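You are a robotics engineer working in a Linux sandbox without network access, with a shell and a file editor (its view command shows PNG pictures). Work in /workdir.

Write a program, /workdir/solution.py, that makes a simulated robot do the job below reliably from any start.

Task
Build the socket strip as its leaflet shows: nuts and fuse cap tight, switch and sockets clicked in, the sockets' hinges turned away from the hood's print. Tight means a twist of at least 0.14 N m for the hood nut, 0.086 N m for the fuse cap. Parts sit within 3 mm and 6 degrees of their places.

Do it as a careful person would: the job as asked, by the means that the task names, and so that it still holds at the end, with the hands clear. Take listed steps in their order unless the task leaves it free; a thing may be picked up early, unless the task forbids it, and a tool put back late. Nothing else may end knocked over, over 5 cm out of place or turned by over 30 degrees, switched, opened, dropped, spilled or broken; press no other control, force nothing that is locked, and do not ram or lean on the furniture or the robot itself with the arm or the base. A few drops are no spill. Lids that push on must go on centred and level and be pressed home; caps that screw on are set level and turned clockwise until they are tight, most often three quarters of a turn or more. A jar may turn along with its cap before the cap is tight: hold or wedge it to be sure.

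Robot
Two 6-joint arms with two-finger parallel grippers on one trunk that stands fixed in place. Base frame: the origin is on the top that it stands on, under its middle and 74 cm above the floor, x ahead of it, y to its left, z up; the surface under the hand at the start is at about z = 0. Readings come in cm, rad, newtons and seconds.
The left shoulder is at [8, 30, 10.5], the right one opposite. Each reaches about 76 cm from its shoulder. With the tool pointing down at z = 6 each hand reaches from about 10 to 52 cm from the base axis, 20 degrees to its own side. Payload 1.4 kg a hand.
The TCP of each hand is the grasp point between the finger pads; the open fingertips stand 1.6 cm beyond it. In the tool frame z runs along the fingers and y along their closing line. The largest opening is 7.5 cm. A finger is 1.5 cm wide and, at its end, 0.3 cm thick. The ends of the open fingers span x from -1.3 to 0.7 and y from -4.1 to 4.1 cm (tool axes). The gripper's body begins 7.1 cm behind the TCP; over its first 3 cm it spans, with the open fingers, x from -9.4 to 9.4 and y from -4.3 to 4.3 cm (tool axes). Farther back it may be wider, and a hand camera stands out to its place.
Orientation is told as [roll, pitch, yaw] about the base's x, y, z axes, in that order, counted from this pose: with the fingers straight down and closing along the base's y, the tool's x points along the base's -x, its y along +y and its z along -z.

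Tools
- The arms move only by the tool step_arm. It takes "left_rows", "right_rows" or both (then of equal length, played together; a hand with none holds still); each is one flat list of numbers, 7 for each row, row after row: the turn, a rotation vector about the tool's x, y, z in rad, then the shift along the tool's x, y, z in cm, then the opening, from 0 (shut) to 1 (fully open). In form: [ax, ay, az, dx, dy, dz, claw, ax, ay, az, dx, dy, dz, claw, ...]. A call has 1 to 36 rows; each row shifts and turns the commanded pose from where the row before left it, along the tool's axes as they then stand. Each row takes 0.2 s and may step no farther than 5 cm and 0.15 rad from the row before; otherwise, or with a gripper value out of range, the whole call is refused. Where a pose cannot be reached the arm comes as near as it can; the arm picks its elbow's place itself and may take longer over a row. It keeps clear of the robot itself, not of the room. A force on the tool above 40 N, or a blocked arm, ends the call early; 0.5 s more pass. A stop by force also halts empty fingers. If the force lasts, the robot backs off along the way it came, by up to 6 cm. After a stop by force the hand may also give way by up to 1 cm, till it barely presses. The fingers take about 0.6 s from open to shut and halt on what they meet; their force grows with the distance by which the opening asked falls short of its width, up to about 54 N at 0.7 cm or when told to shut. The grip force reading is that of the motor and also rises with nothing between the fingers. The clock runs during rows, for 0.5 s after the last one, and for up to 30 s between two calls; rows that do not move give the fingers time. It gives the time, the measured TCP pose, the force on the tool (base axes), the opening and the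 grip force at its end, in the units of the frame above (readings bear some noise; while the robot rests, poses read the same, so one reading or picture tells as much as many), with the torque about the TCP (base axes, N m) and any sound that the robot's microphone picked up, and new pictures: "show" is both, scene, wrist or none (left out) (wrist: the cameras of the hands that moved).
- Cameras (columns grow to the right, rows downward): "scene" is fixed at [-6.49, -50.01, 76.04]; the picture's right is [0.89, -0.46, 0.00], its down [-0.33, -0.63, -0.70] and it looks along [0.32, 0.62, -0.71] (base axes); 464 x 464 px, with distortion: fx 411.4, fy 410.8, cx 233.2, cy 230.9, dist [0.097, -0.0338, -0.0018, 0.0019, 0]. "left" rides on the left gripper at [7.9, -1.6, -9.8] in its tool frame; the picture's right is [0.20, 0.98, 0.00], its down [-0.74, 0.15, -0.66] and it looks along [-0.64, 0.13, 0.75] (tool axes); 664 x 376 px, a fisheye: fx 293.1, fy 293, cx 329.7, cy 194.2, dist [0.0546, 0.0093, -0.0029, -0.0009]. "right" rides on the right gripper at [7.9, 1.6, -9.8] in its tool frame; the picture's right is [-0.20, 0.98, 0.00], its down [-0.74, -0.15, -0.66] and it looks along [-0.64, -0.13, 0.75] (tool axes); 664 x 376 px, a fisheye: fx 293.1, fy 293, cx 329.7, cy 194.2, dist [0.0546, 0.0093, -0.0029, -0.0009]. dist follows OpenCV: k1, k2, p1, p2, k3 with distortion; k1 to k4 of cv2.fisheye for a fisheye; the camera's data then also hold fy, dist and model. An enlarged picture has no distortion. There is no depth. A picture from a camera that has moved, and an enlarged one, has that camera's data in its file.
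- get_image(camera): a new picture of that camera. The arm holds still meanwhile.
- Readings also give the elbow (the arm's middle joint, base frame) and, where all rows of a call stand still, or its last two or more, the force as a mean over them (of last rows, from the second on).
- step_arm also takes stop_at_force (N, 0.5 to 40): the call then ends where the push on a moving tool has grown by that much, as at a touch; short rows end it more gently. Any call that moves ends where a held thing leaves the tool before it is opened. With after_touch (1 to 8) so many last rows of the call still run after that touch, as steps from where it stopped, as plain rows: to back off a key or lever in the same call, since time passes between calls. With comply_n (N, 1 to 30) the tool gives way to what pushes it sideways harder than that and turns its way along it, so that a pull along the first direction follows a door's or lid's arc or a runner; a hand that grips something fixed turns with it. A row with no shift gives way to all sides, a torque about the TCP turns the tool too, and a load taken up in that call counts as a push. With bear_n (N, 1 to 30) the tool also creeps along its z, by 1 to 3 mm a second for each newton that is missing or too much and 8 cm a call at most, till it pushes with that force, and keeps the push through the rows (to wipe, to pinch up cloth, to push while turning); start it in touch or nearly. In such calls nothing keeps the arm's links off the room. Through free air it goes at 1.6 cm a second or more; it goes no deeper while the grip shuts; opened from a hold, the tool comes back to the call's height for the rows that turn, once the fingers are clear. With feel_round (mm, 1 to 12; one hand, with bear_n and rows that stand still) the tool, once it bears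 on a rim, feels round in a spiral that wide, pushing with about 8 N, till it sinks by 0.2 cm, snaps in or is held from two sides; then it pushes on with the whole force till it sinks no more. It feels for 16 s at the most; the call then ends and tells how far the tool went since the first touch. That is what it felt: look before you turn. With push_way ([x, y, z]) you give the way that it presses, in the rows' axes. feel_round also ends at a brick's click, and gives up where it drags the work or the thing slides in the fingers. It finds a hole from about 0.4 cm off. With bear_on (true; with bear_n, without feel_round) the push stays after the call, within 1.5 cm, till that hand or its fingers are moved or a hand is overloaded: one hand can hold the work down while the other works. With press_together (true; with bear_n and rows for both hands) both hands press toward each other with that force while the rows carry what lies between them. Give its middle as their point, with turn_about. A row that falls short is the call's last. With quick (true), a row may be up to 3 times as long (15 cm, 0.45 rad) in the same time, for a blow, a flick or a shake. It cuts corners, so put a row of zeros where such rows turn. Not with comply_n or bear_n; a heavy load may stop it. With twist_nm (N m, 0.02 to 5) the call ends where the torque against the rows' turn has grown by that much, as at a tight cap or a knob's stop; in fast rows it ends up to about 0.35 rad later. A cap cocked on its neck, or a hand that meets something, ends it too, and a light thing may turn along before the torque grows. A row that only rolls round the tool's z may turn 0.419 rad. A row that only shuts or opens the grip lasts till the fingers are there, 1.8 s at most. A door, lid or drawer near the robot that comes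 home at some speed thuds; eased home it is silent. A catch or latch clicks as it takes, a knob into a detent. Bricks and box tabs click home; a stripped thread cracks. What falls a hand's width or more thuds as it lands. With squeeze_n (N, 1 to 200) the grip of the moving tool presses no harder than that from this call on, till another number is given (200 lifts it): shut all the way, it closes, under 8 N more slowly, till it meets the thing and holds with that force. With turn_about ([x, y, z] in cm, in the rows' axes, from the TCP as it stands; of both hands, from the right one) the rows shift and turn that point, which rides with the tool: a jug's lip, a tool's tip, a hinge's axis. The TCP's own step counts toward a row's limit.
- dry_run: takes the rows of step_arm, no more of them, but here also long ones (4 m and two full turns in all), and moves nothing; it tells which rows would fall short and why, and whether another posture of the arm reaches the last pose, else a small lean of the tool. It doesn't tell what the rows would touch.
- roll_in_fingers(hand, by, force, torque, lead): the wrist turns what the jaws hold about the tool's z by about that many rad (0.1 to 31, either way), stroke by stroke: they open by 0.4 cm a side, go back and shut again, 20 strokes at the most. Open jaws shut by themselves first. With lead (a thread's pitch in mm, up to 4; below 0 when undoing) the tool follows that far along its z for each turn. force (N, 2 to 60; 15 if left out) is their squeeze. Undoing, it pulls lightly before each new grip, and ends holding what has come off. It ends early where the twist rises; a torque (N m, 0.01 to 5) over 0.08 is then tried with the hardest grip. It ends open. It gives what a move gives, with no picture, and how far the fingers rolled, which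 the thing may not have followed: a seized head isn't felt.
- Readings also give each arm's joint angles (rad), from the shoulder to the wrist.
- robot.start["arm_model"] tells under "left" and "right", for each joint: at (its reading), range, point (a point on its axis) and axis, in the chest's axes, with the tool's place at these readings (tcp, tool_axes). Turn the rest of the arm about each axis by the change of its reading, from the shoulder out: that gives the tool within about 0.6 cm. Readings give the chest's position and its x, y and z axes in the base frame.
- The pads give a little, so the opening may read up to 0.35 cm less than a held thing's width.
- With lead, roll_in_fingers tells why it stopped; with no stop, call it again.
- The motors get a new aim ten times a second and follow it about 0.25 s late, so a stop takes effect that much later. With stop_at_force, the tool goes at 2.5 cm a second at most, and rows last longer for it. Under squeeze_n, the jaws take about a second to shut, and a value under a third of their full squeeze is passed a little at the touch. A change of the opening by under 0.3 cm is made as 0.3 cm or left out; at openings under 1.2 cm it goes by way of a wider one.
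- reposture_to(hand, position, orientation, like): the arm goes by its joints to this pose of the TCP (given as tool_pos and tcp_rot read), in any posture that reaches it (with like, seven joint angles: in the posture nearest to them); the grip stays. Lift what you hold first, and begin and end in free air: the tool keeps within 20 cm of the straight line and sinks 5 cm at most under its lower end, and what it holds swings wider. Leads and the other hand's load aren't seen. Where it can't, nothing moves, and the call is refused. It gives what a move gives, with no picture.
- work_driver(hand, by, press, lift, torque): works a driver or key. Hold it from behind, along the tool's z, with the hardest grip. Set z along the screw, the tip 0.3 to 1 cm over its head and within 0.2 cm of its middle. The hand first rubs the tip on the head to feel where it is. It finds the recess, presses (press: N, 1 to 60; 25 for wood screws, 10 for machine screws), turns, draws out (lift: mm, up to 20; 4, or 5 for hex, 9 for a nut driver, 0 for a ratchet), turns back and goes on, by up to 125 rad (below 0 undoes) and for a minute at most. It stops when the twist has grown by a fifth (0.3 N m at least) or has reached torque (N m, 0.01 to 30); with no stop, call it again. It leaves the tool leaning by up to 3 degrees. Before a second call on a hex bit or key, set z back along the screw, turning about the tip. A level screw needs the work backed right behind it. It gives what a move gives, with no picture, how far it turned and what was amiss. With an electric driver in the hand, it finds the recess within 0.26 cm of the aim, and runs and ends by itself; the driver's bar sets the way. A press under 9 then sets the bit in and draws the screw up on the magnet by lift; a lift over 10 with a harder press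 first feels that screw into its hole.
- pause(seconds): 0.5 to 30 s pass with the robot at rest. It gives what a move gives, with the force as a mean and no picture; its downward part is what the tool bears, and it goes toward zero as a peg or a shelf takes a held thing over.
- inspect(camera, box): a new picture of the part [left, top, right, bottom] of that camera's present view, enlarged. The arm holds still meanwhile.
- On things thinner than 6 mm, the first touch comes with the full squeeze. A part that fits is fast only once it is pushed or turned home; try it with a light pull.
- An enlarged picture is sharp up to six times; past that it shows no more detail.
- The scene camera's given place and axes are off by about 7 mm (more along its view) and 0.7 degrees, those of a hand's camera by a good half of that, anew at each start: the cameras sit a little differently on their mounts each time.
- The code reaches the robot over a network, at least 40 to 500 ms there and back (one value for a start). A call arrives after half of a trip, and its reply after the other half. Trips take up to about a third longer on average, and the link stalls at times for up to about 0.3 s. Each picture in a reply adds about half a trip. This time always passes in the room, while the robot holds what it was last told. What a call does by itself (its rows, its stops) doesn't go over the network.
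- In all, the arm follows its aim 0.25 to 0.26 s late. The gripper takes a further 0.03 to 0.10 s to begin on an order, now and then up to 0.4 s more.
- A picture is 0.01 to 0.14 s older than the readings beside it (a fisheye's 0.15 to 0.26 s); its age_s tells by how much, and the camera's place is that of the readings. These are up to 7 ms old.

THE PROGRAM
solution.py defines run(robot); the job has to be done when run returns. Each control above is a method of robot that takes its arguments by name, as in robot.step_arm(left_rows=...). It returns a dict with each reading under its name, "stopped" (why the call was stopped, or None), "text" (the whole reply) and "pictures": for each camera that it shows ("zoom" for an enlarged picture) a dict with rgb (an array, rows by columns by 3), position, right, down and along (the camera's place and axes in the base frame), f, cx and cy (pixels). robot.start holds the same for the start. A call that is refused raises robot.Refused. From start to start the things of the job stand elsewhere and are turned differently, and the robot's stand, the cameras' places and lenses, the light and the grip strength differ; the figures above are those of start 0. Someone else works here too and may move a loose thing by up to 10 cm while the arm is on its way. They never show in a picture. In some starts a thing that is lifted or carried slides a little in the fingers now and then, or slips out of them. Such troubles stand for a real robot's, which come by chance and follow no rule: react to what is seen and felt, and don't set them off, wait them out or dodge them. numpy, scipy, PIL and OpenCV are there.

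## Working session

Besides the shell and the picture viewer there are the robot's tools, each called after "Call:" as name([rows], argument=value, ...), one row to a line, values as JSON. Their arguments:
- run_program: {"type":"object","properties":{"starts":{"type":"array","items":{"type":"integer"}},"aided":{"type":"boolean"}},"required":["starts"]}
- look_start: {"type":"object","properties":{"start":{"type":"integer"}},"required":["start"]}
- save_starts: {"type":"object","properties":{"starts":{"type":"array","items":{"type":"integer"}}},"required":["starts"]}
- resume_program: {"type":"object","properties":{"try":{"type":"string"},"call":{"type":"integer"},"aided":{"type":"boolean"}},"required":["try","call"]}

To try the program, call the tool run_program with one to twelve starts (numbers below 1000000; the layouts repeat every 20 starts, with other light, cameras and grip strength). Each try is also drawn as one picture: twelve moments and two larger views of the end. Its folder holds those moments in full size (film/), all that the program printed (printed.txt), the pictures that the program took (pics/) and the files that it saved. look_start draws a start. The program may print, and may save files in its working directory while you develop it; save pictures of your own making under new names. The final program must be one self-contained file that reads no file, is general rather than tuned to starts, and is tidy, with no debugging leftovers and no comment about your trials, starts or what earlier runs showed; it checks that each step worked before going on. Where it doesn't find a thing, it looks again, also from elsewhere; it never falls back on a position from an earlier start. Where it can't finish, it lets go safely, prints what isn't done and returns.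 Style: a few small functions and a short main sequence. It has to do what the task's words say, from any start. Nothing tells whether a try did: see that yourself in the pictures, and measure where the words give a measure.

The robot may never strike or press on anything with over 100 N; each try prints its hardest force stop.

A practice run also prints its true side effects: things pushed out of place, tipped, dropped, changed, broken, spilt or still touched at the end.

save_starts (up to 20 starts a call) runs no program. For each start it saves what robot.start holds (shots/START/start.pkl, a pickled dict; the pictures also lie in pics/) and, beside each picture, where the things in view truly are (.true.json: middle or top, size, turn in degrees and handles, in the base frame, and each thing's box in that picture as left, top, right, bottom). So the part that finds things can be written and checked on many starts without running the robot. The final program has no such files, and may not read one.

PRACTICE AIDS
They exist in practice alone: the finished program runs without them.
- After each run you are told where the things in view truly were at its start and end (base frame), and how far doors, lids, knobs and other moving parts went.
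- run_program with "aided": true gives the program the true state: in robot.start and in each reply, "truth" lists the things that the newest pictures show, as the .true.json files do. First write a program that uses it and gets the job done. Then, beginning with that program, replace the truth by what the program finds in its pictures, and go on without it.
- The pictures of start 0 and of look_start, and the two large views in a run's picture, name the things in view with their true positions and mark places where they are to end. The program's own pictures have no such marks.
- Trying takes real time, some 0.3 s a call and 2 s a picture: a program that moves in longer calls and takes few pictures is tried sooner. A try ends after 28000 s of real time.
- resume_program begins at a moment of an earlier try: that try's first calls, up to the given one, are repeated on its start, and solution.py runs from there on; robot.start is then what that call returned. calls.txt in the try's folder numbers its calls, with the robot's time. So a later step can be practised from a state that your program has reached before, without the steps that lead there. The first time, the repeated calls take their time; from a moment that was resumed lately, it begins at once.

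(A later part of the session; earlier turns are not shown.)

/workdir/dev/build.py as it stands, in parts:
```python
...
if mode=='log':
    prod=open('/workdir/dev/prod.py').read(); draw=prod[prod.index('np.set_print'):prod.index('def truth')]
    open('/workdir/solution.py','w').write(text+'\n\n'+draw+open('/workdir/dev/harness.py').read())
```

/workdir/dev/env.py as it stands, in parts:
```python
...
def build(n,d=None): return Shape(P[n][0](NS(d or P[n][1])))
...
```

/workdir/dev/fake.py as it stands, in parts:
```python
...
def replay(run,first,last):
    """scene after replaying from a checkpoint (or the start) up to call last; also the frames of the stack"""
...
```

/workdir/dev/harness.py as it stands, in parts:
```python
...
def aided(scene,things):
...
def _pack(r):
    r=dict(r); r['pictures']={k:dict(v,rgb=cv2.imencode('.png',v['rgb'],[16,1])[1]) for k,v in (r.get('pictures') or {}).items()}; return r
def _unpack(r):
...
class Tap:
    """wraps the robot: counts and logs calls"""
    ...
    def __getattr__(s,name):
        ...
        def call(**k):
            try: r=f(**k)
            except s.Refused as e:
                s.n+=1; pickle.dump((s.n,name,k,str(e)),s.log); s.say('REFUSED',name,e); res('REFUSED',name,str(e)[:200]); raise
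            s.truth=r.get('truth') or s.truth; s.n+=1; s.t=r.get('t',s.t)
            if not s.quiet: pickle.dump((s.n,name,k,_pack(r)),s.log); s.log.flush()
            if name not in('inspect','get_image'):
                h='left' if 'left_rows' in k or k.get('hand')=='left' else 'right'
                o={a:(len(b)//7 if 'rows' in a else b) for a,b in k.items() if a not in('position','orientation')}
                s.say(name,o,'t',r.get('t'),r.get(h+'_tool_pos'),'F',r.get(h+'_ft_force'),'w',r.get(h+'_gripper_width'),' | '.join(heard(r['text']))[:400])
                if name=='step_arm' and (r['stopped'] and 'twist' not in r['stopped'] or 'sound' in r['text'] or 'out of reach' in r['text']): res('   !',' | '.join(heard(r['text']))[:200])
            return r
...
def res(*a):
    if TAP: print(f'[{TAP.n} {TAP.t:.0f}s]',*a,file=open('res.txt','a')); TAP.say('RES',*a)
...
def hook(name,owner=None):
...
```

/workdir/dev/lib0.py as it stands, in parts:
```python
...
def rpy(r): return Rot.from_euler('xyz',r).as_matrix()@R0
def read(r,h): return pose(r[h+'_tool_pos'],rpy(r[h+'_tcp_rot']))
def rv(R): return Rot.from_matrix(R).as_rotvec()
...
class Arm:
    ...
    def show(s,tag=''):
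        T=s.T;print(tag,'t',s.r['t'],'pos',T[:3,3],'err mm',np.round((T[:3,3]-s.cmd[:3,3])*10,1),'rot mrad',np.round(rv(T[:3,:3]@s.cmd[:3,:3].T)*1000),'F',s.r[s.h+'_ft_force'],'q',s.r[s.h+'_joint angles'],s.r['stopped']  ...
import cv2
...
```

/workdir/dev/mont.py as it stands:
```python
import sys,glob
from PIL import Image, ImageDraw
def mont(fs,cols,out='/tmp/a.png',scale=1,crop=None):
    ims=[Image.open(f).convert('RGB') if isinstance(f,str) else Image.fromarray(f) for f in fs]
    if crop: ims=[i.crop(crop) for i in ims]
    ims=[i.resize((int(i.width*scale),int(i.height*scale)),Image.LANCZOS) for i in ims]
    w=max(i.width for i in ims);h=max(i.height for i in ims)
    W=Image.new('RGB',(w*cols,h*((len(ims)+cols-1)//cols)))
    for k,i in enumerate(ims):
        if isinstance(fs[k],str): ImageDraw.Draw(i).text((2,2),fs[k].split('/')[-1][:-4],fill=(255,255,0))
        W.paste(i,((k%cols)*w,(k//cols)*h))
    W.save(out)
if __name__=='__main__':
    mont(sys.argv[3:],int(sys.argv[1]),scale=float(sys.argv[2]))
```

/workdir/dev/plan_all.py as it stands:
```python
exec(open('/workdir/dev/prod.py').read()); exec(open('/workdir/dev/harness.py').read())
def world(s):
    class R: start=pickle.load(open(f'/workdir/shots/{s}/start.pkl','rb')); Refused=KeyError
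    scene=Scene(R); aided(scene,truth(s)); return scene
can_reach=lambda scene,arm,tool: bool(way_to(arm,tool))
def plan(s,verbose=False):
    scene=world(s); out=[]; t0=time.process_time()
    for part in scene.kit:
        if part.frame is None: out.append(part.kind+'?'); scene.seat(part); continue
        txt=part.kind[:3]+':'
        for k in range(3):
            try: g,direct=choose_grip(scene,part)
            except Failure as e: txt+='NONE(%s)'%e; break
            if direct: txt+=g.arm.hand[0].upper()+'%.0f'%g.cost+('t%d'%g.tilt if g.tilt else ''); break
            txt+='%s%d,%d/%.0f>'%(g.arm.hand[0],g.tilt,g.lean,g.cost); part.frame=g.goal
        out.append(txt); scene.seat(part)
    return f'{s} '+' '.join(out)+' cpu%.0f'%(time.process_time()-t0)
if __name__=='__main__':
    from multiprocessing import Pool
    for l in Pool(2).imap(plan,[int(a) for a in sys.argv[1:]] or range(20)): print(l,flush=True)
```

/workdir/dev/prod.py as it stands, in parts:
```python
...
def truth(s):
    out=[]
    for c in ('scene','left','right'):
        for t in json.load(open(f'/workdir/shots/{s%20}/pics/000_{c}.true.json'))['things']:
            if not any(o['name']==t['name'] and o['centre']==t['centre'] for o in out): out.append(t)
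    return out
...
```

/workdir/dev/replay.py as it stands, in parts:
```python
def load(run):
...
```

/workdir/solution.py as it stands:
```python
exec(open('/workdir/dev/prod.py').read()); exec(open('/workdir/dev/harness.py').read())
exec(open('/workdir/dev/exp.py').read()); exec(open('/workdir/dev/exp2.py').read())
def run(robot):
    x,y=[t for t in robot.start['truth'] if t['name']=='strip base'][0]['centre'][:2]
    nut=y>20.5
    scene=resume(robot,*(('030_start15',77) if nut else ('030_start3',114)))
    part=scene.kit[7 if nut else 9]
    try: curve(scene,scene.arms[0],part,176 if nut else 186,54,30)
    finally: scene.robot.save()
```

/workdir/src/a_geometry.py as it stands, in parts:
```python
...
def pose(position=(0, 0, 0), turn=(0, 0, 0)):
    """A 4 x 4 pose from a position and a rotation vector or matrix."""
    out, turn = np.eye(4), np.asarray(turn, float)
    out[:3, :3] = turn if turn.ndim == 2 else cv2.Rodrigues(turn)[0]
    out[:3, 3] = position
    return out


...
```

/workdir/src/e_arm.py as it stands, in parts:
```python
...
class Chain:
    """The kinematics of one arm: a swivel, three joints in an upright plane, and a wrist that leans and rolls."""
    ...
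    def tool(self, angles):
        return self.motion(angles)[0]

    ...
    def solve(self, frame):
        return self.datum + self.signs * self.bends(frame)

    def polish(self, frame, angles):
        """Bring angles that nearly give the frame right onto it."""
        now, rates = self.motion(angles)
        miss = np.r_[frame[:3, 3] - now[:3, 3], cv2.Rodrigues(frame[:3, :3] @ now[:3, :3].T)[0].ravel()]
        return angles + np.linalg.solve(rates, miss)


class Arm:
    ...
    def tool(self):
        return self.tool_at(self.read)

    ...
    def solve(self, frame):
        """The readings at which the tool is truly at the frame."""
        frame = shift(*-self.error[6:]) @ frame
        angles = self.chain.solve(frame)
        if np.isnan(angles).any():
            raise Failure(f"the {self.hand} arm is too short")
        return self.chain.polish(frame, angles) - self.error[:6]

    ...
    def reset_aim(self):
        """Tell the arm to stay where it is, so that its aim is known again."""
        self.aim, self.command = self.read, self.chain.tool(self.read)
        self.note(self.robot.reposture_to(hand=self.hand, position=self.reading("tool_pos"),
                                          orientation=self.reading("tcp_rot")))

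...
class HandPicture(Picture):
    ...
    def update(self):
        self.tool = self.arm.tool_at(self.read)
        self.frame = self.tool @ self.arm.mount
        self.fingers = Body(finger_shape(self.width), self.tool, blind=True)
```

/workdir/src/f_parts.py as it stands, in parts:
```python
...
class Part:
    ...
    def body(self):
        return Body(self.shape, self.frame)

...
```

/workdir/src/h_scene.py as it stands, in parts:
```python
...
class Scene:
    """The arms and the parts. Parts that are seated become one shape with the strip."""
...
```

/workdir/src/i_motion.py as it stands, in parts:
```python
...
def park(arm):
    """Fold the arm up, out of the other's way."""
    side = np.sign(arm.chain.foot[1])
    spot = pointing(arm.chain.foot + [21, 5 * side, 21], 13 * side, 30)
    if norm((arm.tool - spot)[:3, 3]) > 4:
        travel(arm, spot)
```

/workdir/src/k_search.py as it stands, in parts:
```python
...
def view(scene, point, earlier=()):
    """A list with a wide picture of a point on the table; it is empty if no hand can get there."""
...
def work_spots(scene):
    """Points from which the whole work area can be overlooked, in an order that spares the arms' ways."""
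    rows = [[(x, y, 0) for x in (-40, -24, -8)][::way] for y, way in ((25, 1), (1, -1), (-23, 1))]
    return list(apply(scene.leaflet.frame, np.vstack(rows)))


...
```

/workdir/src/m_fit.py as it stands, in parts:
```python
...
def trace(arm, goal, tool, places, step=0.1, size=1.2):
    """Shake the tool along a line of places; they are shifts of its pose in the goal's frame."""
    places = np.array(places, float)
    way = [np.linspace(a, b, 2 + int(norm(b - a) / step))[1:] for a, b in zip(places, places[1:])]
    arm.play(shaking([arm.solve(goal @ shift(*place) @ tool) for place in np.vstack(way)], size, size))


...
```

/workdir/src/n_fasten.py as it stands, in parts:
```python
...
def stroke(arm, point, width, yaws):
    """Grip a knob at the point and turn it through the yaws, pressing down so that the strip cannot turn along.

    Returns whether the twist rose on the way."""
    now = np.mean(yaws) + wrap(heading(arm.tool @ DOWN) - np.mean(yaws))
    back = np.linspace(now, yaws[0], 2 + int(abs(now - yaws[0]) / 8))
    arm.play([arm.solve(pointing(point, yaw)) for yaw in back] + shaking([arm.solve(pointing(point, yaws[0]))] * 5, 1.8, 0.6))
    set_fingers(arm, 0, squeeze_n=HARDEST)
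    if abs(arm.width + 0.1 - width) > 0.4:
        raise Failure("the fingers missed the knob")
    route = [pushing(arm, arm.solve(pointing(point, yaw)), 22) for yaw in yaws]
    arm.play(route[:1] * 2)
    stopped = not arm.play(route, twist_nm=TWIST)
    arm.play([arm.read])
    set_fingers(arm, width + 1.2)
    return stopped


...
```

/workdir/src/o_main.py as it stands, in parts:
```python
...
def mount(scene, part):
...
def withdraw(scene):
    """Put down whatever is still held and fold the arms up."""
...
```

```bash
cd /workdir && sed -i "/unused local/d" dev/build.py && cat > dev/mock.py <<'EOF'
# logic-only dry run: perfect kinematics, no contact, perfect fits
exec(open('/workdir/dev/prod.py').read()); exec(open('/workdir/dev/harness.py').read())
class Mock:
    class Refused(Exception): pass
    def __init__(s,n):
        s.start=pickle.load(open(f'/workdir/shots/{n}/start.pkl','rb')); s.r={k:v for k,v in s.start.items() if k!='pictures'}; s.t=0; s.n=dict(step=0,inspect=0,dry=0)
        s.ch={h:Chain(s.start,h) for h in('left','right')}; s.cmd={}; s.q={}
        for h in s.ch: s.q[h]=np.array(s.r[h+'_joint angles'])[JOINTS]; s.cmd[h]=s.ch[h].tool(s.q[h])
        s.r.update(stopped=None,text='',pictures={}); s.width=1; s.twist=0
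    def step_arm(s,**k):
        h='left' if 'left_rows' in k else 'right'; rows=np.reshape(k[h+'_rows'],(-1,7)); assert 1<=len(rows)<=36 and np.isfinite(rows).all()
        for r in rows:
            assert norm(r[:3])<=.15 and norm(r[3:6])<=5 and 0<=r[6]<=1,r
            s.cmd[h]=s.cmd[h]@pose(r[3:6],r[:3])
        q=s.ch[h].polish(s.cmd[h],s.ch[h].solve(s.cmd[h])); F=s.cmd[h]; s.t+=.2*len(rows)+.8; s.n['step']+=1
        j=np.zeros(7); j[JOINTS]=q; s.r.update({h+'_joint angles':j,h+'_tool_pos':F[:3,3],h+'_tcp_rot':Rotation.from_matrix((F@DOWN)[:3,:3]).as_euler('xyz'),h+'_gripper_width':rows[-1,6]*7.5 or s.width,'t':s.t})
        s.twist+='twist_nm' in k
        return dict(s.r,stopped='twist' if 'twist_nm' in k and s.twist%10 in(9,0) else None)
    def reposture_to(s,**k): return dict(s.r)
    def dry_run(s,**k):
        rows=np.reshape(list(k.values())[0],(-1,7)); assert len(rows)<=36,len(rows); s.n['dry']+=1; return dict(text='ok')
    def inspect(s,camera,box):
        assert 0<=box[0]<box[2]<=664 and 0<=box[1]<box[3]<=376,box; s.n['inspect']+=1
        return dict(text='',pictures=dict(zoom=dict(rgb=np.full((664,664,3),120,np.uint8),f=500.,cx=332.,cy=332.)))
if __name__=='__main__':
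    n=int(sys.argv[1]); os.makedirs('/tmp/rp',exist_ok=True); os.chdir('/tmp/rp'); open('res.txt','w'); M=Mock(n); scene=Scene(Tap(M,0,True)); aided(scene,truth(n))
    Scene.match=lambda self,picture,body,spread: Fit(body.frame,.7,100,inv(spread)*4)
    @hook('grasp')
    def _(f,arm,tool,width,sq): M.width=width; return f(arm,tool,width,sq)
    @hook('is_fast')
    def _(f,*a): f(*a); return True
    for A in scene.arms: A.reset_aim(); park(A)
    for p in work_spots(scene): res('view',p,[(x.arm.hand,x.eye.round()) for x in view(scene,p)])
    for part in scene.kit:
        if part.frame is not None: mount(scene,part)
    withdraw(scene); print(M.t,M.n)
EOF
export OMP_NUM_THREADS=1; time python3 dev/mock.py 1; head -150 /tmp/rp/res.txt | cut -c1-170
```

```text
1199.2000000000005 {'step': 439, 'inspect': 91, 'dry': 27}
[7 11s] view [14.8 36.5  0. ] [('left', array([20., 34., 27.]))]
[10 14s] view [30.8 36.5  0. ] [('left', array([36., 30., 24.]))]
[13 16s] view [46.8 36.5  0. ] [('left', array([52., 30., 24.]))]
[16 19s] view [46.8 12.5  0. ] [('left', array([48.,  5., 24.]))]
[19 21s] view [30.8 12.5  0. ] [('left', array([28.,  5., 24.]))]
[22 23s] view [14.8 12.5  0. ] [('left', array([ 9.,  7., 24.]))]
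[26 30s] view [ 14.8 -11.5   0. ] [('right', array([  9., -17.,  24.]))]
[29 32s] view [ 30.8 -11.5   0. ] [('right', array([ 23., -14.,  24.]))]
[32 37s] view [ 46.8 -11.5   0. ] [('right', array([48., -4., 24.]))]
[32 37s] ==== CHECKPOINT brown bar
[34 40s] pick brown bar (21.5 36.0 0.0|18) left cost 4.3 yaw 0 tilt 0 lean 0 to (32.0 11.1 0.9|-88)
[41 50s]    grip off (-5 +0 -2|+0.0 -0.0 +0.0) w 0.6
[43 55s]   sight (-15 -15 +104|-0.6 +0.6 -0.1) base [ 0. -0.] w 0.6
[47 68s]   seating (+0 -0 +30|+0.0 +0.0 -0.0) base [ 0. -0.]
[47 68s] ==== CHECKPOINT green bar
[48 68s] pick green bar (49.4 41.6 0.0|160) left cost 1.6 yaw 180 tilt 0 lean 0 to (34.0 11.2 0.9|92)
[55 80s]    grip off (+6 -0 -4|-0.0 +0.0 -0.0) w 0.6
[57 83s]   sight (+14 +15 +103|+0.6 -0.6 -0.1) base [ 0. -0.] w 0.6
[61 97s]   seating (-0 +0 +30|+0.0 +0.0 -0.0) base [ 0. -0.]
[61 97s] ==== CHECKPOINT blue bar
[62 97s] pick blue bar (29.7 41.6 0.0|-176) left cost 4.4 yaw 180 tilt 0 lean 0 to (36.0 11.3 0.9|92)
[69 109s]    grip off (+5 -0 -2|+0.0 -0.0 +0.0) w 0.6
[71 113s]   sight (+12 +16 +100|+0.6 -0.5 -0.1) base [ 0. -0.] w 0.6
[75 126s]   seating (+0 +0 +30|+0.0 -0.0 +0.0) base [ 0. -0.]
[75 126s] ==== CHECKPOINT gland
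[76 126s] pick gland (21.5 7.0 0.0|94) left cost 0.8 yaw 180 tilt 0 lean 0 to (33.4 30.4 2.1|-88)
[83 136s]    grip off (+0 -0 -1|-0.0 -0.0 +0.0) w 2.77
[85 143s]   sight (+6 -18 +233|-0.8 -0.1 -0.1) base [ 0. -0.] w 2.77
[87 152s]     peck +6 -4 +107 F0
[88 152s]   sight (+6 -4 +107|+0.0 +0.0 -0.1) base [ 0. -0.] w 2.77
[89 156s]     peck +8 +0 +40 F0
[90 159s]     peck +9 +4 -28 F0
[94 163s]   seating (+0 -0 +0|+0.0 +0.0 +0.0) base [ 0. -0.]
[94 163s] ==== CHECKPOINT block
[95 163s] pick block (24.0 21.5 0.0|105) left cost 0.9 yaw 180 tilt 0 lean 0 to (33.7 21.6 0.8|92)
[102 178s]    grip off (+1 -0 -2|-0.0 +0.0 +0.0) w 3.8
[104 180s]   sight (+9 +19 +100|+0.7 -0.4 -0.1) base [ 0. -0.] w 3.8
[106 189s]     peck +5 +4 -23 F0
[107 189s]   sight (+5 +4 -23|-0.0 -0.0 -0.1) base [ 0. -0.] w 3.8
[111 193s]   seating (-0 +0 +0|+0.0 -0.0 +0.0) base [ 0. -0.]
[111 193s] ==== CHECKPOINT hood
[112 193s] pick hood (43.3 11.5 0.0|-90) left cost 1.0 yaw 0 tilt 0 lean 0 to (33.9 15.4 2.2|-88)
[119 203s]    grip off (-2 +0 -2|-0.0 -0.0 -0.0) w 6
[121 206s]   sight (-8 -807 +600|-0.4 +0.5 -0.1) base [ 0. -0.] w 6
[124 215s]     peck +2 +2 +118 F0
[125 218s]     peck +4 +5 +50 F0
[126 221s]     peck +6 +7 -18 F0
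[129 226s] ==== CHECKPOINT nut
[130 226s] pick nut (10.4 2.7 0.0|-179) left cost 0.8 yaw 120 tilt 0 lean 0 to (33.5 28.3 5.8|-28)
[137 237s]    grip off (-0 +0 -0|+0.0 -0.0 +0.0) w 2.14
[139 242s]   sight (-8 -8 +225|-0.4 +0.6 -0.1) base [0. 0.] w 2.14
[140 246s]     peck +4 +1 +98 F0
[141 249s]     peck +9 +1 +30 F0
[145 252s]   seating (-0 +0 +0|+0.0 +0.0 +0.0) base [0. 0.]
[151 266s]     stroke 110..-115 
[158 287s]     stroke 110..-115 
[165 307s]     stroke 110..-115 
[172 328s]     stroke 110..-115 
[173 328s]   seating (+0 +0 +0|+0.0 +0.0 +0.0) base [0. 0.]
[180 348s]     stroke 110..-115 
[187 368s]     stroke 110..-115 
[194 389s]     stroke 110..-115 
[201 409s]     stroke 110..-115 
[202 409s]   seating (-0 +0 +0|-0.0 +0.0 +0.0) base [0. 0.]
[210 430s]     stroke 110..-115 STOP at -114
[211 430s]   seating (-0 +0 +0|-0.0 +0.0 +0.0) base [0. 0.]
[218 448s]     stroke 45..-54 STOP at -54
[219 450s] ==== CHECKPOINT nut
[220 450s] pick nut (15.5 17.1 0.0|116) left cost 1.0 yaw 180 tilt 0 lean 0 to (34.4 1.4 5.8|-118)
[227 461s]    grip off (-0 +0 -0|-0.0 -0.0 +0.0) w 2.14
[229 465s]   sight (-1 -9 +233|-0.4 +0.1 +0.0) base [0. 0.] w 2.14
[230 469s]     peck -0 +0 +95 F0
[231 472s]     peck -0 +0 +25 F0
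[235 475s]   seating (+0 -0 +0|+0.0 -0.0 +0.0) base [0. 0.]
[241 489s]     stroke 70..-155 
[247 508s]     stroke 70..-155 
[253 528s]     stroke 70..-155 
[259 547s]     stroke 70..-155 
[260 547s]   seating (+0 +0 +0|-0.0 +0.0 -0.0) base [0. 0.]
[266 567s]     stroke 70..-155 
[272 586s]     stroke 70..-155 
[278 605s]     stroke 70..-155 
[284 625s]     stroke 70..-155 
[285 625s]   seating (-0 +0 +0|-0.0 +0.0 +0.0) base [0. 0.]
[292 644s]     stroke 70..-155 STOP at -154
[293 644s]   seating (+0 -0 +0|+0.0 +0.0 -0.0) base [0. 0.]
[300 663s]     stroke 5..-94 STOP at -94
[301 665s] ==== CHECKPOINT fuse
[302 665s] pick fuse (52.4 21.5 0.4|-77) left cost 1.5 yaw 180 tilt 0 lean 0 to (33.7 24.7 5.0|62)
[310 682s]    grip off (-0 -0 -0|+0.0 -0.0 -0.0) w 0.6
[312 689s]   sight (-2 +15 +312|+0.8 +0.1 +0.0) base [0. 0.] w 0.6
[313 692s]     peck -0 +0 +188 F0
[314 696s]     peck +0 -0 +120 F0
[318 700s]   seating (+0 +0 +0|-0.0 -0.0 -0.0) base [0. 0.]
[318 700s] ==== CHECKPOINT cap
[320 705s] pick cap (51.7 -5.8 0.0|-51) right cost 6.4 yaw 60 tilt 20 lean 0 to (27.0 -4.7 0.0|-60)
[327 717s]    grip off (-2 -3 -4|+0.0 -0.0 -0.0) w 1.94
[334 730s] pick cap (27.0 -4.7 0.0|-60) left cost 1.5 yaw 270 tilt 0 lean 0 to (33.7 24.7 5.0|-28)
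[341 743s]    grip off (-0 -0 -0|-0.0 +0.0 -0.0) w 1.94
[343 746s]   sight (-16 -3 +124|-0.1 +0.8 +0.0) base [0. 0.] w 1.94
[344 749s]     peck +0 +0 +1 F0
[348 753s]   fast False
[352 756s]   seating (+0 +0 +0|-0.0 +0.0 -0.0) base [0. 0.]
[358 775s]     stroke 110..-122 
[365 796s]     stroke 110..-122 
[372 817s]     stroke 110..-122 
[379 837s]     stroke 110..-122 
[380 837s]   seating (+0 +0 +0|+0.0 +0.0 -0.0) base [0. 0.]
[387 858s]     stroke 110..-122 
[394 878s]     stroke 110..-122 
[401 899s]     stroke 110..-122 
[408 920s]     stroke 110..-122 
[409 920s]   seating (+0 +0 +0|-0.0 -0.0 -0.0) base [0. 0.]
[417 940s]     stroke 110..-122 STOP at -122
[418 940s]   seating (+0 -0 +0|+0.0 +0.0 -0.0) base [0. 0.]
[425 959s]     stroke 40..-59 STOP at -59
[426 961s] ==== CHECKPOINT switch
[427 961s] pick switch (30.5 -9.0 0.0|12) left cost 1.1 yaw 180 tilt 0 lean 0 to (33.8 21.5 4.1|-88)
[434 973s]    grip off (+0 -0 -0|+0.0 -0.0 -0.0) w 3.3
[437 983s]   sight (-3 -17 +225|-0.8 +0.1 -0.0) base [0. 0.] w 3.3
[439 992s]     peck -7 -7 +103 F0
[440 992s]   sight (-7 -7 +103|-0.0 -0.0 -0.0) base [0. 0.] w 3.3
[441 995s]     peck -7 -7 +33 F0
[445 1000s]   seating (-0 +0 +10|-0.0 -0.0 +0.0) base [0. 0.]
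[454 1011s]   fast False
[457 1016s] ==== CHECKPOINT socket
[459 1021s] pick socket (41.2 -11.9 0.0|130) right cost 4.6 yaw 270 tilt 10 lean 0 to (25.0 -6.7 0.0|150)
[466 1031s]    grip off (+0 +3 -3|-0.0 -0.0 -0.0) w 4.35
[473 1043s] pick socket (25.0 -6.7 0.0|150) left cost 1.2 yaw 90 tilt 0 lean 0 to (33.9 16.7 3.1|-88)
[480 1055s]    grip off (-0 -0 +0|-0.0 +0.0 +0.0) w 4.35
[482 1060s]   sight (-7 -16 +180|-0.7 +0.3 +0.0) base [0. 0.] w 4.35
[483 1063s]     peck +0 -0 +58 F0
[484 1067s]     peck +1 -0 -12 F0
[491 1075s]   fast False
[494 1079s] ==== CHECKPOINT socket
[496 1082s] pick socket (27.1 -16.4 0.0|-16) right cost 4.3 yaw 90 tilt 0 lean 0 to (19.0 -12.7 0.0|-60)
[503 1093s]    grip off (-0 -0 -1|+0.0 +0.0 +0.0) w 4.35
[510 1106s] pick socket (19.0 -12.7 0.0|-60) left cost 1.3 yaw 90 tilt 0 lean 0 to (34.1 11.1 3.1|-88)
[517 1117s]    grip off (+0 -0 -0|-0.0 -0.0 -0.0) w 4.35
[519 1120s]   sight (-8 -13 +182|-0.6 +0.4 +0.0) base [0. 0.] w 4.35
[520 1124s]     peck +0 -0 +58 F0
[521 1127s]     peck -0 -0 -12 F0
[528 1135s]   fast False
[531 1140s] ==== CHECKPOINT socket
[532 1140s] pick socket (50.6 14.0 0.0|14) left cost 5.8 yaw 270 tilt 10 lean 0 to (43.0 19.3 0.0|150)
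[538 1149s]    grip off (-0 -5 +18|+0.0 -0.0 +0.0) w 4.35
[544 1160s] pick socket (43.0 19.3 0.0|150) left cost 1.5 yaw 90 tilt 0 lean 0 to (34.3 5.5 3.1|-88)
[550 1171s]    grip off (-0 -1 -6|-0.0 +0.0 -0.0) w 4.35
[552 1176s]   sight (-4 -4 +224|+0.0 -0.0 -0.0) base [0. 0.] w 4.35
[553 1180s]     peck +0 -0 +58 F0
real	0m12.571s
user	0m12.380s
sys	0m0.138s
```

```bash
cd /workdir
python3 dev/build.py log
```

```text
unused: ['_', 'run'] lines 1753 longest 130
```

Call:
run_program(starts=[101,105,109,112,119,104])

```text
start 101: the program ran to its end; ended at 800 s after 462 calls; force stops 0; side effects: none; picture: runs/035_start101/film.png
truly, at the start (base frame, cm): strip base middle [33.9, 15.4, 2.9], turned -88.0 degrees; brown bus bar middle [21.5, 36.0, 0.7], turned 18.0 degrees; green bus bar middle [49.4, 41.6, 0.7], turned 160.0 degrees; blue bus bar middle [29.7, 41.6, 0.7], turned -176.0 degrees; terminal block middle [24.0, 21.5, 0.8], turned 105.0 degrees; strip gland middle [21.6, 5.7, 1.2], turned 4.0 degrees; strip hood middle [43.3, 11.5, 1.9], turned -90.0 degrees; cartridge fuse middle [52.4, 21.5, 2.0], turned -77.0 degrees; hood nut middle [10.4, 2.7, 0.6], turned -179.0 degrees; hood nut middle [15.5, 17.1, 0.6], turned 116.0 degrees; snap-in socket middle [41.2, -11.9, 1.8], turned 130.0 degrees; snap-in socket middle [27.1, -16.4, 1.8], turned -16.0 degrees; snap-in socket middle [50.6, 14.0, 1.8], turned 14.0 degrees; rocker switch middle [30.5, -9.0, 1.4], turned 12.0 degrees; fuse cap middle [51.7, -5.8, 0.8], turned -51.0 degrees; rail nut middle [40.3, -30.5, 0.9], turned -90.0 degrees
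truly, at the end (base frame, cm): strip base middle [28.3, 9.1, 2.5], turned -87.0 degrees; brown bus bar middle [19.4, 4.5, 0.3], turned -87.0 degrees; green bus bar middle [14.1, 3.7, 0.3], turned 94.0 degrees; blue bus bar middle [15.8, 3.5, 0.7], turned 92.0 degrees; terminal block middle [30.4, 22.8, 0.8], turned 96.0 degrees; strip gland middle [17.5, 8.6, 1.4], turned -66.0 degrees; strip hood middle [43.3, 11.5, 1.9], turned -90.0 degrees; cartridge fuse middle [52.4, 21.5, 2.0], turned -77.0 degrees; hood nut middle [10.4, 2.7, 0.6], turned -179.0 degrees; hood nut middle [15.5, 17.1, 0.6], turned 116.0 degrees; snap-in socket middle [41.2, -11.9, 1.8], turned 130.0 degrees; snap-in socket middle [27.1, -16.4, 1.8], turned -16.0 degrees; snap-in socket middle [50.6, 14.0, 1.8], turned 14.0 degrees; rocker switch middle [30.5, -9.0, 1.4], turned 11.0 degrees; fuse cap middle [51.7, -5.8, 0.8], turned -51.0 degrees; mounting rail middle [29.8, -37.0, 0.4], turned 0.0 degrees
truly, parts that move: socket lid turns from 0 (shut) to 115 (open) degrees: -0 at the start, -0 to -0 on the way, -0 at the end
gland: the arm was stopped on its way
gland: the base is not to be seen
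gland: the base is not to be seen
gland: the base is not to be seen
gland: the base is not to be seen
Stopped: the gland could not be fitted. Not fitted: gland, block, hood, nut, nut, fuse, cap, switch, socket, socket, socket

start 105: the program ran to its end; ended at 172 s after 86 calls; force stops 0; side effects: none; picture: runs/035_start105/film.png
truly, at the start (base frame, cm): strip base middle [32.6, 12.3, 2.9], turned -96.0 degrees; brown bus bar middle [27.4, 35.1, 0.7], turned 22.0 degrees; green bus bar middle [53.5, 37.8, 0.7], turned 92.0 degrees; blue bus bar middle [53.5, 13.2, 0.7], turned 91.0 degrees; terminal block middle [28.9, 43.2, 0.8], turned 63.0 degrees; strip gland middle [18.1, 7.3, 1.2], turned 61.0 degrees; strip hood middle [45.3, 10.7, 1.9], turned -86.0 degrees; cartridge fuse middle [46.2, 30.8, 2.0], turned -85.0 degrees; hood nut middle [22.5, -17.4, 0.6], turned 30.0 degrees; hood nut middle [24.1, 14.3, 0.6], turned 106.0 degrees; snap-in socket middle [12.8, -8.2, 1.8], turned 77.0 degrees; snap-in socket middle [51.4, -14.7, 1.8], turned -39.0 degrees; snap-in socket middle [33.3, -13.9, 1.8], turned 74.0 degrees; rocker switch middle [26.4, -11.8, 1.4], turned 78.0 degrees; fuse cap middle [19.1, 21.7, 0.8], turned 51.0 degrees; rail nut middle [40.3, -30.5, 0.9], turned -90.0 degrees
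truly, at the end (base frame, cm): strip base middle [32.4, 12.5, 2.9], turned -96.0 degrees; brown bus bar middle [30.0, 8.5, 1.0], turned -96.0 degrees; green bus bar middle [53.5, 37.8, 0.7], turned 92.0 degrees; blue bus bar middle [53.5, 13.2, 0.7], turned 91.0 degrees; terminal block middle [28.9, 43.2, 0.8], turned 63.0 degrees; strip gland middle [18.1, 7.3, 1.2], turned 61.0 degrees; strip hood middle [45.3, 10.7, 1.9], turned -86.0 degrees; cartridge fuse middle [46.2, 30.8, 2.0], turned -85.0 degrees; hood nut middle [22.5, -17.4, 0.6], turned 30.0 degrees; hood nut middle [24.1, 14.3, 0.6], turned 106.0 degrees; snap-in socket middle [12.8, -8.2, 1.8], turned 77.0 degrees; snap-in socket middle [51.4, -14.7, 1.8], turned -39.0 degrees; snap-in socket middle [33.3, -13.9, 1.8], turned 74.0 degrees; rocker switch middle [26.4, -11.8, 1.4], turned 78.0 degrees; fuse cap middle [19.1, 21.7, 0.8], turned 51.0 degrees; mounting rail middle [29.8, -37.0, 0.4], turned 0.0 degrees
truly, parts that move: socket lid turns from 0 (shut) to 115 (open) degrees: -0 at the start, -0 to -0 on the way, -0 at the end
green bar: no hand can take the green bar
green bar: no hand can take the green bar
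green bar: no hand can take the green bar
green bar: no hand can take the green bar
green bar: no hand can take the green bar
Stopped: the green bar could not be fitted. Not fitted: green bar, blue bar, gland, block, hood, nut, nut, fuse, cap, switch, socket, socket, socket

start 109: the program ran to its end; ended at 662 s after 270 calls; force stops 0; side effects: none; picture: runs/035_start109/film.png
truly, at the start (base frame, cm): strip base middle [33.6, 31.6, 2.9], turned -95.0 degrees; brown bus bar middle [35.7, 61.9, 0.7], turned 108.0 degrees; green bus bar middle [13.2, 49.1, 0.7], turned 81.0 degrees; blue bus bar middle [30.2, 52.0, 0.7], turned 4.0 degrees; terminal block middle [12.1, 37.2, 0.8], turned -1.0 degrees; strip gland middle [45.7, 59.7, 1.2], turned 39.0 degrees; strip hood middle [46.5, 26.1, 1.9], turned -97.0 degrees; hood nut middle [22.6, 42.3, 0.6], turned -72.0 degrees; hood nut middle [12.0, 23.0, 0.6], turned 19.0 degrees; snap-in socket middle [13.6, 5.9, 1.8], turned -166.0 degrees; snap-in socket middle [22.6, 6.3, 1.8], turned -55.0 degrees; snap-in socket middle [22.0, 33.0, 1.8], turned 90.0 degrees; rocker switch middle [18.5, 24.5, 1.4], turned 132.0 degrees; fuse cap middle [33.0, 9.0, 0.8], turned -81.0 degrees; breaker box cover middle [45.2, -34.0, 3.8], turned -90.0 degrees; scrap tray middle [22.8, 72.0, 1.8], turned -90.0 degrees
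truly, at the end (base frame, cm): strip base middle [19.3, 18.1, 2.9], turned -154.0 degrees; brown bus bar middle [14.7, 18.0, 1.0], turned -154.0 degrees; green bus bar middle [15.6, 16.2, 1.0], turned 26.0 degrees; blue bus bar middle [12.9, 18.8, 1.2], turned 19.0 degrees; terminal block middle [12.1, 37.2, 0.8], turned -1.0 degrees; strip gland middle [30.2, 32.9, 1.2], turned 3.0 degrees; strip hood middle [46.5, 26.1, 1.9], turned -97.0 degrees; hood nut middle [22.6, 42.3, 0.6], turned -72.0 degrees; hood nut middle [12.0, 23.0, 0.6], turned 19.0 degrees; snap-in socket middle [22.0, 33.0, 1.8], turned 90.0 degrees; rocker switch middle [18.5, 24.7, 1.4], turned 132.0 degrees; socket lid middle [22.2, 33.0, 3.5], turned to -0.0 degrees (shut 0.0, open 115.0); breaker box base middle [27.9, -34.0, 4.0], turned -90.0 degrees; breaker box cover middle [45.2, -34.0, 3.8], turned -90.0 degrees; mounting rail middle [29.8, -17.0, 0.4], turned 0.0 degrees; fuse block middle [43.6, 49.7, 0.7], turned -78.0 degrees
truly, parts that move: socket lid turns from 0 (shut) to 115 (open) degrees: -0 at the start, -0 to -0 on the way, -0 at the end; socket lid turns from 0 (shut) to 115 (open) degrees: -0 at the start, -0 to -0 on the way, -0 at the end; socket lid turns from 0 (shut) to 115 (open) degrees: -0 at the start, -0 to -0 on the way, -0 at the end; socket lid turns from 0 (shut) to 115 (open) degrees: -0 at the start, -0 to -0 on the way, -0 at the end; socket lid turns from 0 (shut) to 115 (open) degrees: -0 at the start, -0 to -0 on the way, -0 at the end; socket lid turns from 0 (shut) to 115 (open) degrees: -0 at the start, -0 to -0 on the way, -0 at the end
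gland: the gland sticks in its seat
gland: the gland does not enter its seat
gland: the gland sticks in its seat
gland: the gland sticks in its seat
gland: the gland sticks in its seat
Stopped: the gland could not be fitted. Not fitted: gland, block, hood, nut, nut, fuse, cap, switch, socket, socket, socket

start 112: the program ran to its end; ended at 348 s after 188 calls; force stops 4, the hardest at 75 N; side effects: none; picture: runs/035_start112/film.png
truly, at the start (base frame, cm): strip base middle [31.0, 28.4, 2.9], turned 106.0 degrees; brown bus bar middle [28.8, 55.5, 0.7], turned 0.0 degrees; green bus bar middle [42.6, 60.1, 0.7], turned -6.0 degrees; blue bus bar middle [16.6, 52.7, 0.7], turned -71.0 degrees; terminal block middle [30.3, 50.9, 0.8], turned 32.0 degrees; strip gland middle [9.6, 45.4, 1.2], turned -16.0 degrees; strip hood middle [43.3, 31.5, 1.9], turned -90.0 degrees; cartridge fuse middle [41.6, 51.1, 2.0], turned -104.0 degrees; hood nut middle [53.3, 27.9, 0.6], turned -160.0 degrees; hood nut middle [53.6, 19.1, 0.6], turned -82.0 degrees; snap-in socket middle [17.6, 31.8, 1.8], turned 159.0 degrees; snap-in socket middle [14.0, 20.0, 1.8], turned -178.0 degrees; snap-in socket middle [30.8, 6.8, 1.8], turned -105.0 degrees; rocker switch middle [12.1, 6.5, 1.4], turned -91.0 degrees; fuse cap middle [47.4, 11.9, 0.8], turned 152.0 degrees; breaker box cover middle [45.2, -34.0, 3.8], turned -90.0 degrees
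truly, at the end (base frame, cm): strip base middle [31.8, 29.7, 2.9], turned 104.0 degrees; brown bus bar middle [32.7, 34.2, 1.0], turned -76.0 degrees; green bus bar middle [30.8, 33.7, 1.0], turned -76.0 degrees; blue bus bar middle [28.8, 33.2, 1.0], turned 104.0 degrees; terminal block middle [30.3, 50.9, 0.8], turned 32.0 degrees; strip hood middle [43.3, 31.5, 1.9], turned -90.0 degrees; cartridge fuse middle [41.6, 51.1, 2.0], turned -104.0 degrees; hood nut middle [53.3, 27.9, 0.6], turned -160.0 degrees; hood nut middle [53.6, 19.1, 0.6], turned -82.0 degrees; snap-in socket middle [17.6, 31.8, 1.8], turned 159.0 degrees; snap-in socket middle [14.0, 20.0, 1.8], turned -178.0 degrees; snap-in socket middle [30.8, 6.8, 1.8], turned -105.0 degrees; rocker switch middle [12.1, 6.5, 1.4], turned -91.0 degrees; fuse cap middle [47.4, 11.9, 0.8], turned 152.0 degrees; socket lid middle [17.7, 31.9, 3.5], turned to -0.0 degrees (shut 0.0, open 115.0); breaker box base middle [27.9, -34.0, 4.0], turned -90.0 degrees
truly, parts that move: socket lid turns from 0 (shut) to 115 (open) degrees: -0 at the start, -0 to -0 on the way, -0 at the end
gland: no hand can take the gland
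gland: no hand can take the gland
gland: the arm was stopped on its way
gland: the arm was stopped on its way
gland: the arm was stopped on its way
Stopped: the gland could not be fitted. Not fitted: gland, block, hood, nut, nut, fuse, cap, switch, socket, socket, socket

start 119: the program ran to its end; ended at 645 s after 284 calls; force stops 0; side effects: st socket1 lid is still touched; picture: runs/035_start119/film.png
truly, at the start (base frame, cm): strip base middle [26.6, 6.3, 2.9], turned -90.0 degrees; brown bus bar middle [23.1, 30.9, 0.7], turned -3.0 degrees; green bus bar middle [26.0, 35.2, 0.7], turned 0.0 degrees; blue bus bar middle [5.0, 16.2, 0.7], turned 154.0 degrees; terminal block middle [17.3, 0.0, 0.8], turned -137.0 degrees; strip gland middle [45.6, 4.1, 1.2], turned 111.0 degrees; strip hood middle [38.3, 6.5, 1.9], turned -90.0 degrees; cartridge fuse middle [47.4, 27.9, 2.0], turned -73.0 degrees; hood nut middle [14.9, 19.0, 0.6], turned -85.0 degrees; hood nut middle [7.8, -0.6, 0.6], turned -134.0 degrees; snap-in socket middle [18.5, -22.4, 1.8], turned 177.0 degrees; snap-in socket middle [16.2, -13.9, 1.8], turned -93.0 degrees; snap-in socket middle [45.0, -17.8, 1.8], turned 146.0 degrees; rocker switch middle [41.4, 25.6, 1.4], turned 100.0 degrees; fuse cap middle [20.0, 9.5, 0.8], turned -175.0 degrees; rail nut middle [35.3, -29.5, 0.9], turned -90.0 degrees
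truly, at the end (base frame, cm): strip base middle [39.7, 24.5, 4.1], turned 46.0 degrees; brown bus bar middle [40.9, 34.4, 4.1], turned 35.0 degrees; green bus bar middle [38.9, 37.9, 4.1], turned 48.0 degrees; blue bus bar middle [34.6, 28.7, 0.7], turned 177.0 degrees; terminal block middle [17.3, 0.0, 0.8], turned -137.0 degrees; strip gland middle [13.0, 38.6, 1.3], turned -111.0 degrees; strip hood middle [31.0, 44.2, 1.9], turned -53.0 degrees; cartridge fuse middle [47.2, 27.1, 2.0], turned -85.0 degrees; hood nut middle [14.9, 19.0, 0.6], turned -85.0 degrees; hood nut middle [7.8, -0.6, 0.6], turned -134.0 degrees; snap-in socket middle [19.1, -23.1, 1.8], turned 159.0 degrees; snap-in socket middle [12.5, -20.7, 1.9], turned -69.0 degrees; snap-in socket middle [45.8, -23.1, 2.0], turned -107.0 degrees; rocker switch middle [45.8, 38.5, 1.4], turned 45.0 degrees; fuse cap middle [20.0, 9.5, 0.8], turned -175.0 degrees; slide-in gland middle [28.0, -35.5, 1.2], turned -90.0 degrees
truly, parts that move: socket lid turns from 0 (shut) to 115 (open) degrees: -0 at the start, -0 to -0 on the way, -0 at the end
gland: the left hand does not get to its grip
gland: the gland sticks in its seat
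gland: the arm was stopped on its way
gland: the gland sticks in its seat
gland: the arm was stopped on its way
Stopped: the gland could not be fitted. Not fitted: gland, block, hood, nut, nut, fuse, cap, switch, socket, socket, socket

start 104: the program ran to its end; ended at 347 s after 179 calls; force stops 0; side effects: none; picture: runs/035_start104/film.png
truly, at the start (base frame, cm): strip base middle [31.8, 21.9, 2.9], turned -103.0 degrees; brown bus bar middle [28.2, 44.5, 0.7], turned -4.0 degrees; green bus bar middle [53.3, 39.6, 0.7], turned -93.0 degrees; blue bus bar middle [28.6, 40.4, 0.7], turned 1.0 degrees; terminal block middle [52.4, 25.7, 0.8], turned -65.0 degrees; strip gland middle [48.0, 43.9, 1.2], turned -70.0 degrees; strip hood middle [44.7, 21.4, 1.9], turned -89.0 degrees; cartridge fuse middle [41.0, 44.7, 2.0], turned -91.0 degrees; hood nut middle [19.3, -7.3, 0.6], turned -107.0 degrees; hood nut middle [49.8, 1.3, 0.6], turned 76.0 degrees; snap-in socket middle [24.6, 0.0, 1.8], turned 76.0 degrees; snap-in socket middle [15.8, 3.5, 1.8], turned 177.0 degrees; snap-in socket middle [40.1, -8.3, 1.8], turned 71.0 degrees; rocker switch middle [10.0, 43.6, 1.4], turned -172.0 degrees; fuse cap middle [53.6, 12.9, 0.8], turned -38.0 degrees; rail nut middle [40.3, -20.5, 0.9], turned -90.0 degrees
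truly, at the end (base frame, cm): strip base middle [31.0, 23.1, 2.9], turned -106.0 degrees; brown bus bar middle [27.9, 19.6, 1.0], turned -107.0 degrees; green bus bar middle [29.9, 19.1, 1.0], turned 74.0 degrees; blue bus bar middle [31.8, 18.5, 1.0], turned -107.0 degrees; terminal block middle [52.4, 25.7, 0.8], turned -65.0 degrees; strip gland middle [35.7, 38.8, 1.5], turned 164.0 degrees; strip hood middle [44.7, 21.4, 1.9], turned -89.0 degrees; cartridge fuse middle [41.0, 44.7, 2.0], turned -91.0 degrees; hood nut middle [19.3, -7.3, 0.6], turned -107.0 degrees; hood nut middle [49.8, 1.3, 0.6], turned 76.0 degrees; snap-in socket middle [24.6, 0.0, 1.8], turned 76.0 degrees; snap-in socket middle [15.8, 3.5, 1.8], turned 177.0 degrees; snap-in socket middle [40.1, -8.3, 1.8], turned 71.0 degrees; rocker switch middle [10.0, 43.6, 1.4], turned -172.0 degrees; fuse cap middle [53.6, 12.9, 0.8], turned -38.0 degrees; mounting rail middle [29.8, -27.0, 0.4], turned 0.0 degrees
truly, parts that move: socket lid turns from 0 (shut) to 115 (open) degrees: -0 at the start, -0 to -0 on the way, -0 at the end
block: no hand can take the block
block: no hand can take the block
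block: no hand can take the block
block: no hand can take the block
block: no hand can take the block
Stopped: the block could not be fitted. Not fitted: block, hood, nut, nut, fuse, cap, switch, socket, socket, socket
```

```bash
cd /workdir; cut -c1-190 runs/035_start101/res.txt | head -120
```

```text
[3 3s] fingers left True (+14 +44 -44|-0.3 +0.1 -0.0)
[6 7s] fingers right True (+15 -14 -53|-0.0 -0.1 +0.1)
[15 16s] place base (33.8 15.3 0.0|-90)
[48 64s] place base (33.9 15.4 0.0|-88)
[48 64s] place hood (43.2 11.4 0.0|-90)
[48 64s] place socket (27.6 -16.4 0.0|-14)
[48 64s] place socket (41.4 -12.2 0.0|131)
[48 64s] place socket (50.7 14.0 0.0|15)
[48 64s] place switch (30.5 -9.4 0.0|12)
[48 64s] place block (23.9 21.6 0.0|105)
[48 64s] place cap (51.6 -5.7 0.0|2)
[48 64s] place holder (52.4 21.7 0.0|14)
[48 64s] place brown bar (21.4 36.3 0.0|18)
[48 64s] place green bar (49.3 42.0 0.0|160)
[48 64s] place blue bar (29.5 41.8 0.0|4)
[48 64s] place nut (15.4 17.1 0.0|-1)
[48 64s] place nut (10.1 2.7 0.0|1)
[48 64s] place gland (21.3 7.3 0.0|93)
[48 64s] ==== CHECKPOINT brown bar
[51 77s] pick brown bar (21.3 36.3 0.0|18) left cost 8.0 yaw 0 tilt 0 lean -8 to (32.1 11.2 0.9|-88)
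[54 81s]    ! left hand out of reach, approached as far as the arm can: row 1 (row 1: the arm would meet the robot's body; short by 0.7 cm and 0.0 rad)
[60 91s]    grip off (-10 -0 -1|-0.1 -0.1 -0.0) w 0.49
[62 96s]   sight (-11 +50 +81|-1.4 +0.5 +0.8) base [-0.1  0. ] w 0.49
[66 110s]   seating (+25 +8 +26|+2.8 -2.6 -0.0) base [0. 0.]
[71 125s]   seating (+7 +9 -8|+3.2 -0.4 -0.1) base [0.1 0.1]
[71 125s] ==== CHECKPOINT green bar
[72 125s] pick green bar (49.2 41.8 0.0|160) left cost 1.4 yaw 180 tilt 0 lean 0 to (34.2 11.5 0.9|92)
[80 140s]    grip off (+7 +1 +9|-0.2 +0.6 -0.1) w 0.5
[82 144s]   sight (+23 -86 +93|+1.9 -0.5 +1.4) base [-0.6  0. ] w 0.5
[86 158s]   seating (-5 +5 +0|+2.6 +0.3 -0.1) base [0.  0.1]
[86 158s] ==== CHECKPOINT blue bar
[87 158s] pick blue bar (29.6 41.7 0.0|4) left cost 5.4 yaw 0 tilt 0 lean 0 to (35.5 11.7 0.9|-88)
[95 174s]    grip off (-1 -1 +25|+0.2 -0.4 -0.1) w 0.49
[97 178s]   sight (-44 +33 +83|-1.4 +1.4 +0.9) base [-0.1 -0.2] w 0.49
[101 193s]   seating (+34 +6 +21|-1.3 -2.7 +0.1) base [0.1 0. ]
[106 208s]   seating (+1 +1 -5|-2.8 -0.3 +0.0) base [0.1 0.1]
[106 208s] ==== CHECKPOINT gland
[107 208s] pick gland (21.4 7.3 0.0|93) left cost 0.7 yaw 180 tilt 0 lean 0 to (33.0 30.8 2.1|-88)
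[109 212s] SEARCH gland
[115 220s] place gland (20.8 7.6 0.0|93)
[115 220s]    elsewhere
[116 220s] pick gland (20.8 7.6 0.0|93) left cost 0.7 yaw 180 tilt 0 lean 0 to (33.0 30.8 2.1|-88)
[124 236s]    grip off (-3 +2 +17|+0.5 +0.4 +0.0) w 2.63
[126 243s] FAILURE the strip is not where it was
[126 243s] SEARCH base
[168 315s]    ! left hand out of reach, approached as far as the arm can: row 19 (row 19: the arm would meet the robot's body; short by 0.4 cm and 0.017 rad)
[169 316s] FAILURE the arm was stopped on its way
[170 316s] SEARCH base
[242 441s] FAILURE the base is not to be seen
[243 443s] SEARCH base
[314 557s] FAILURE the base is not to be seen
[315 560s] SEARCH base
[385 669s] FAILURE the base is not to be seen
[386 671s] SEARCH base
[456 782s] FAILURE the base is not to be seen
[456 782s] FAILURE the gland could not be fitted
[462 800s] END cpu 180
```

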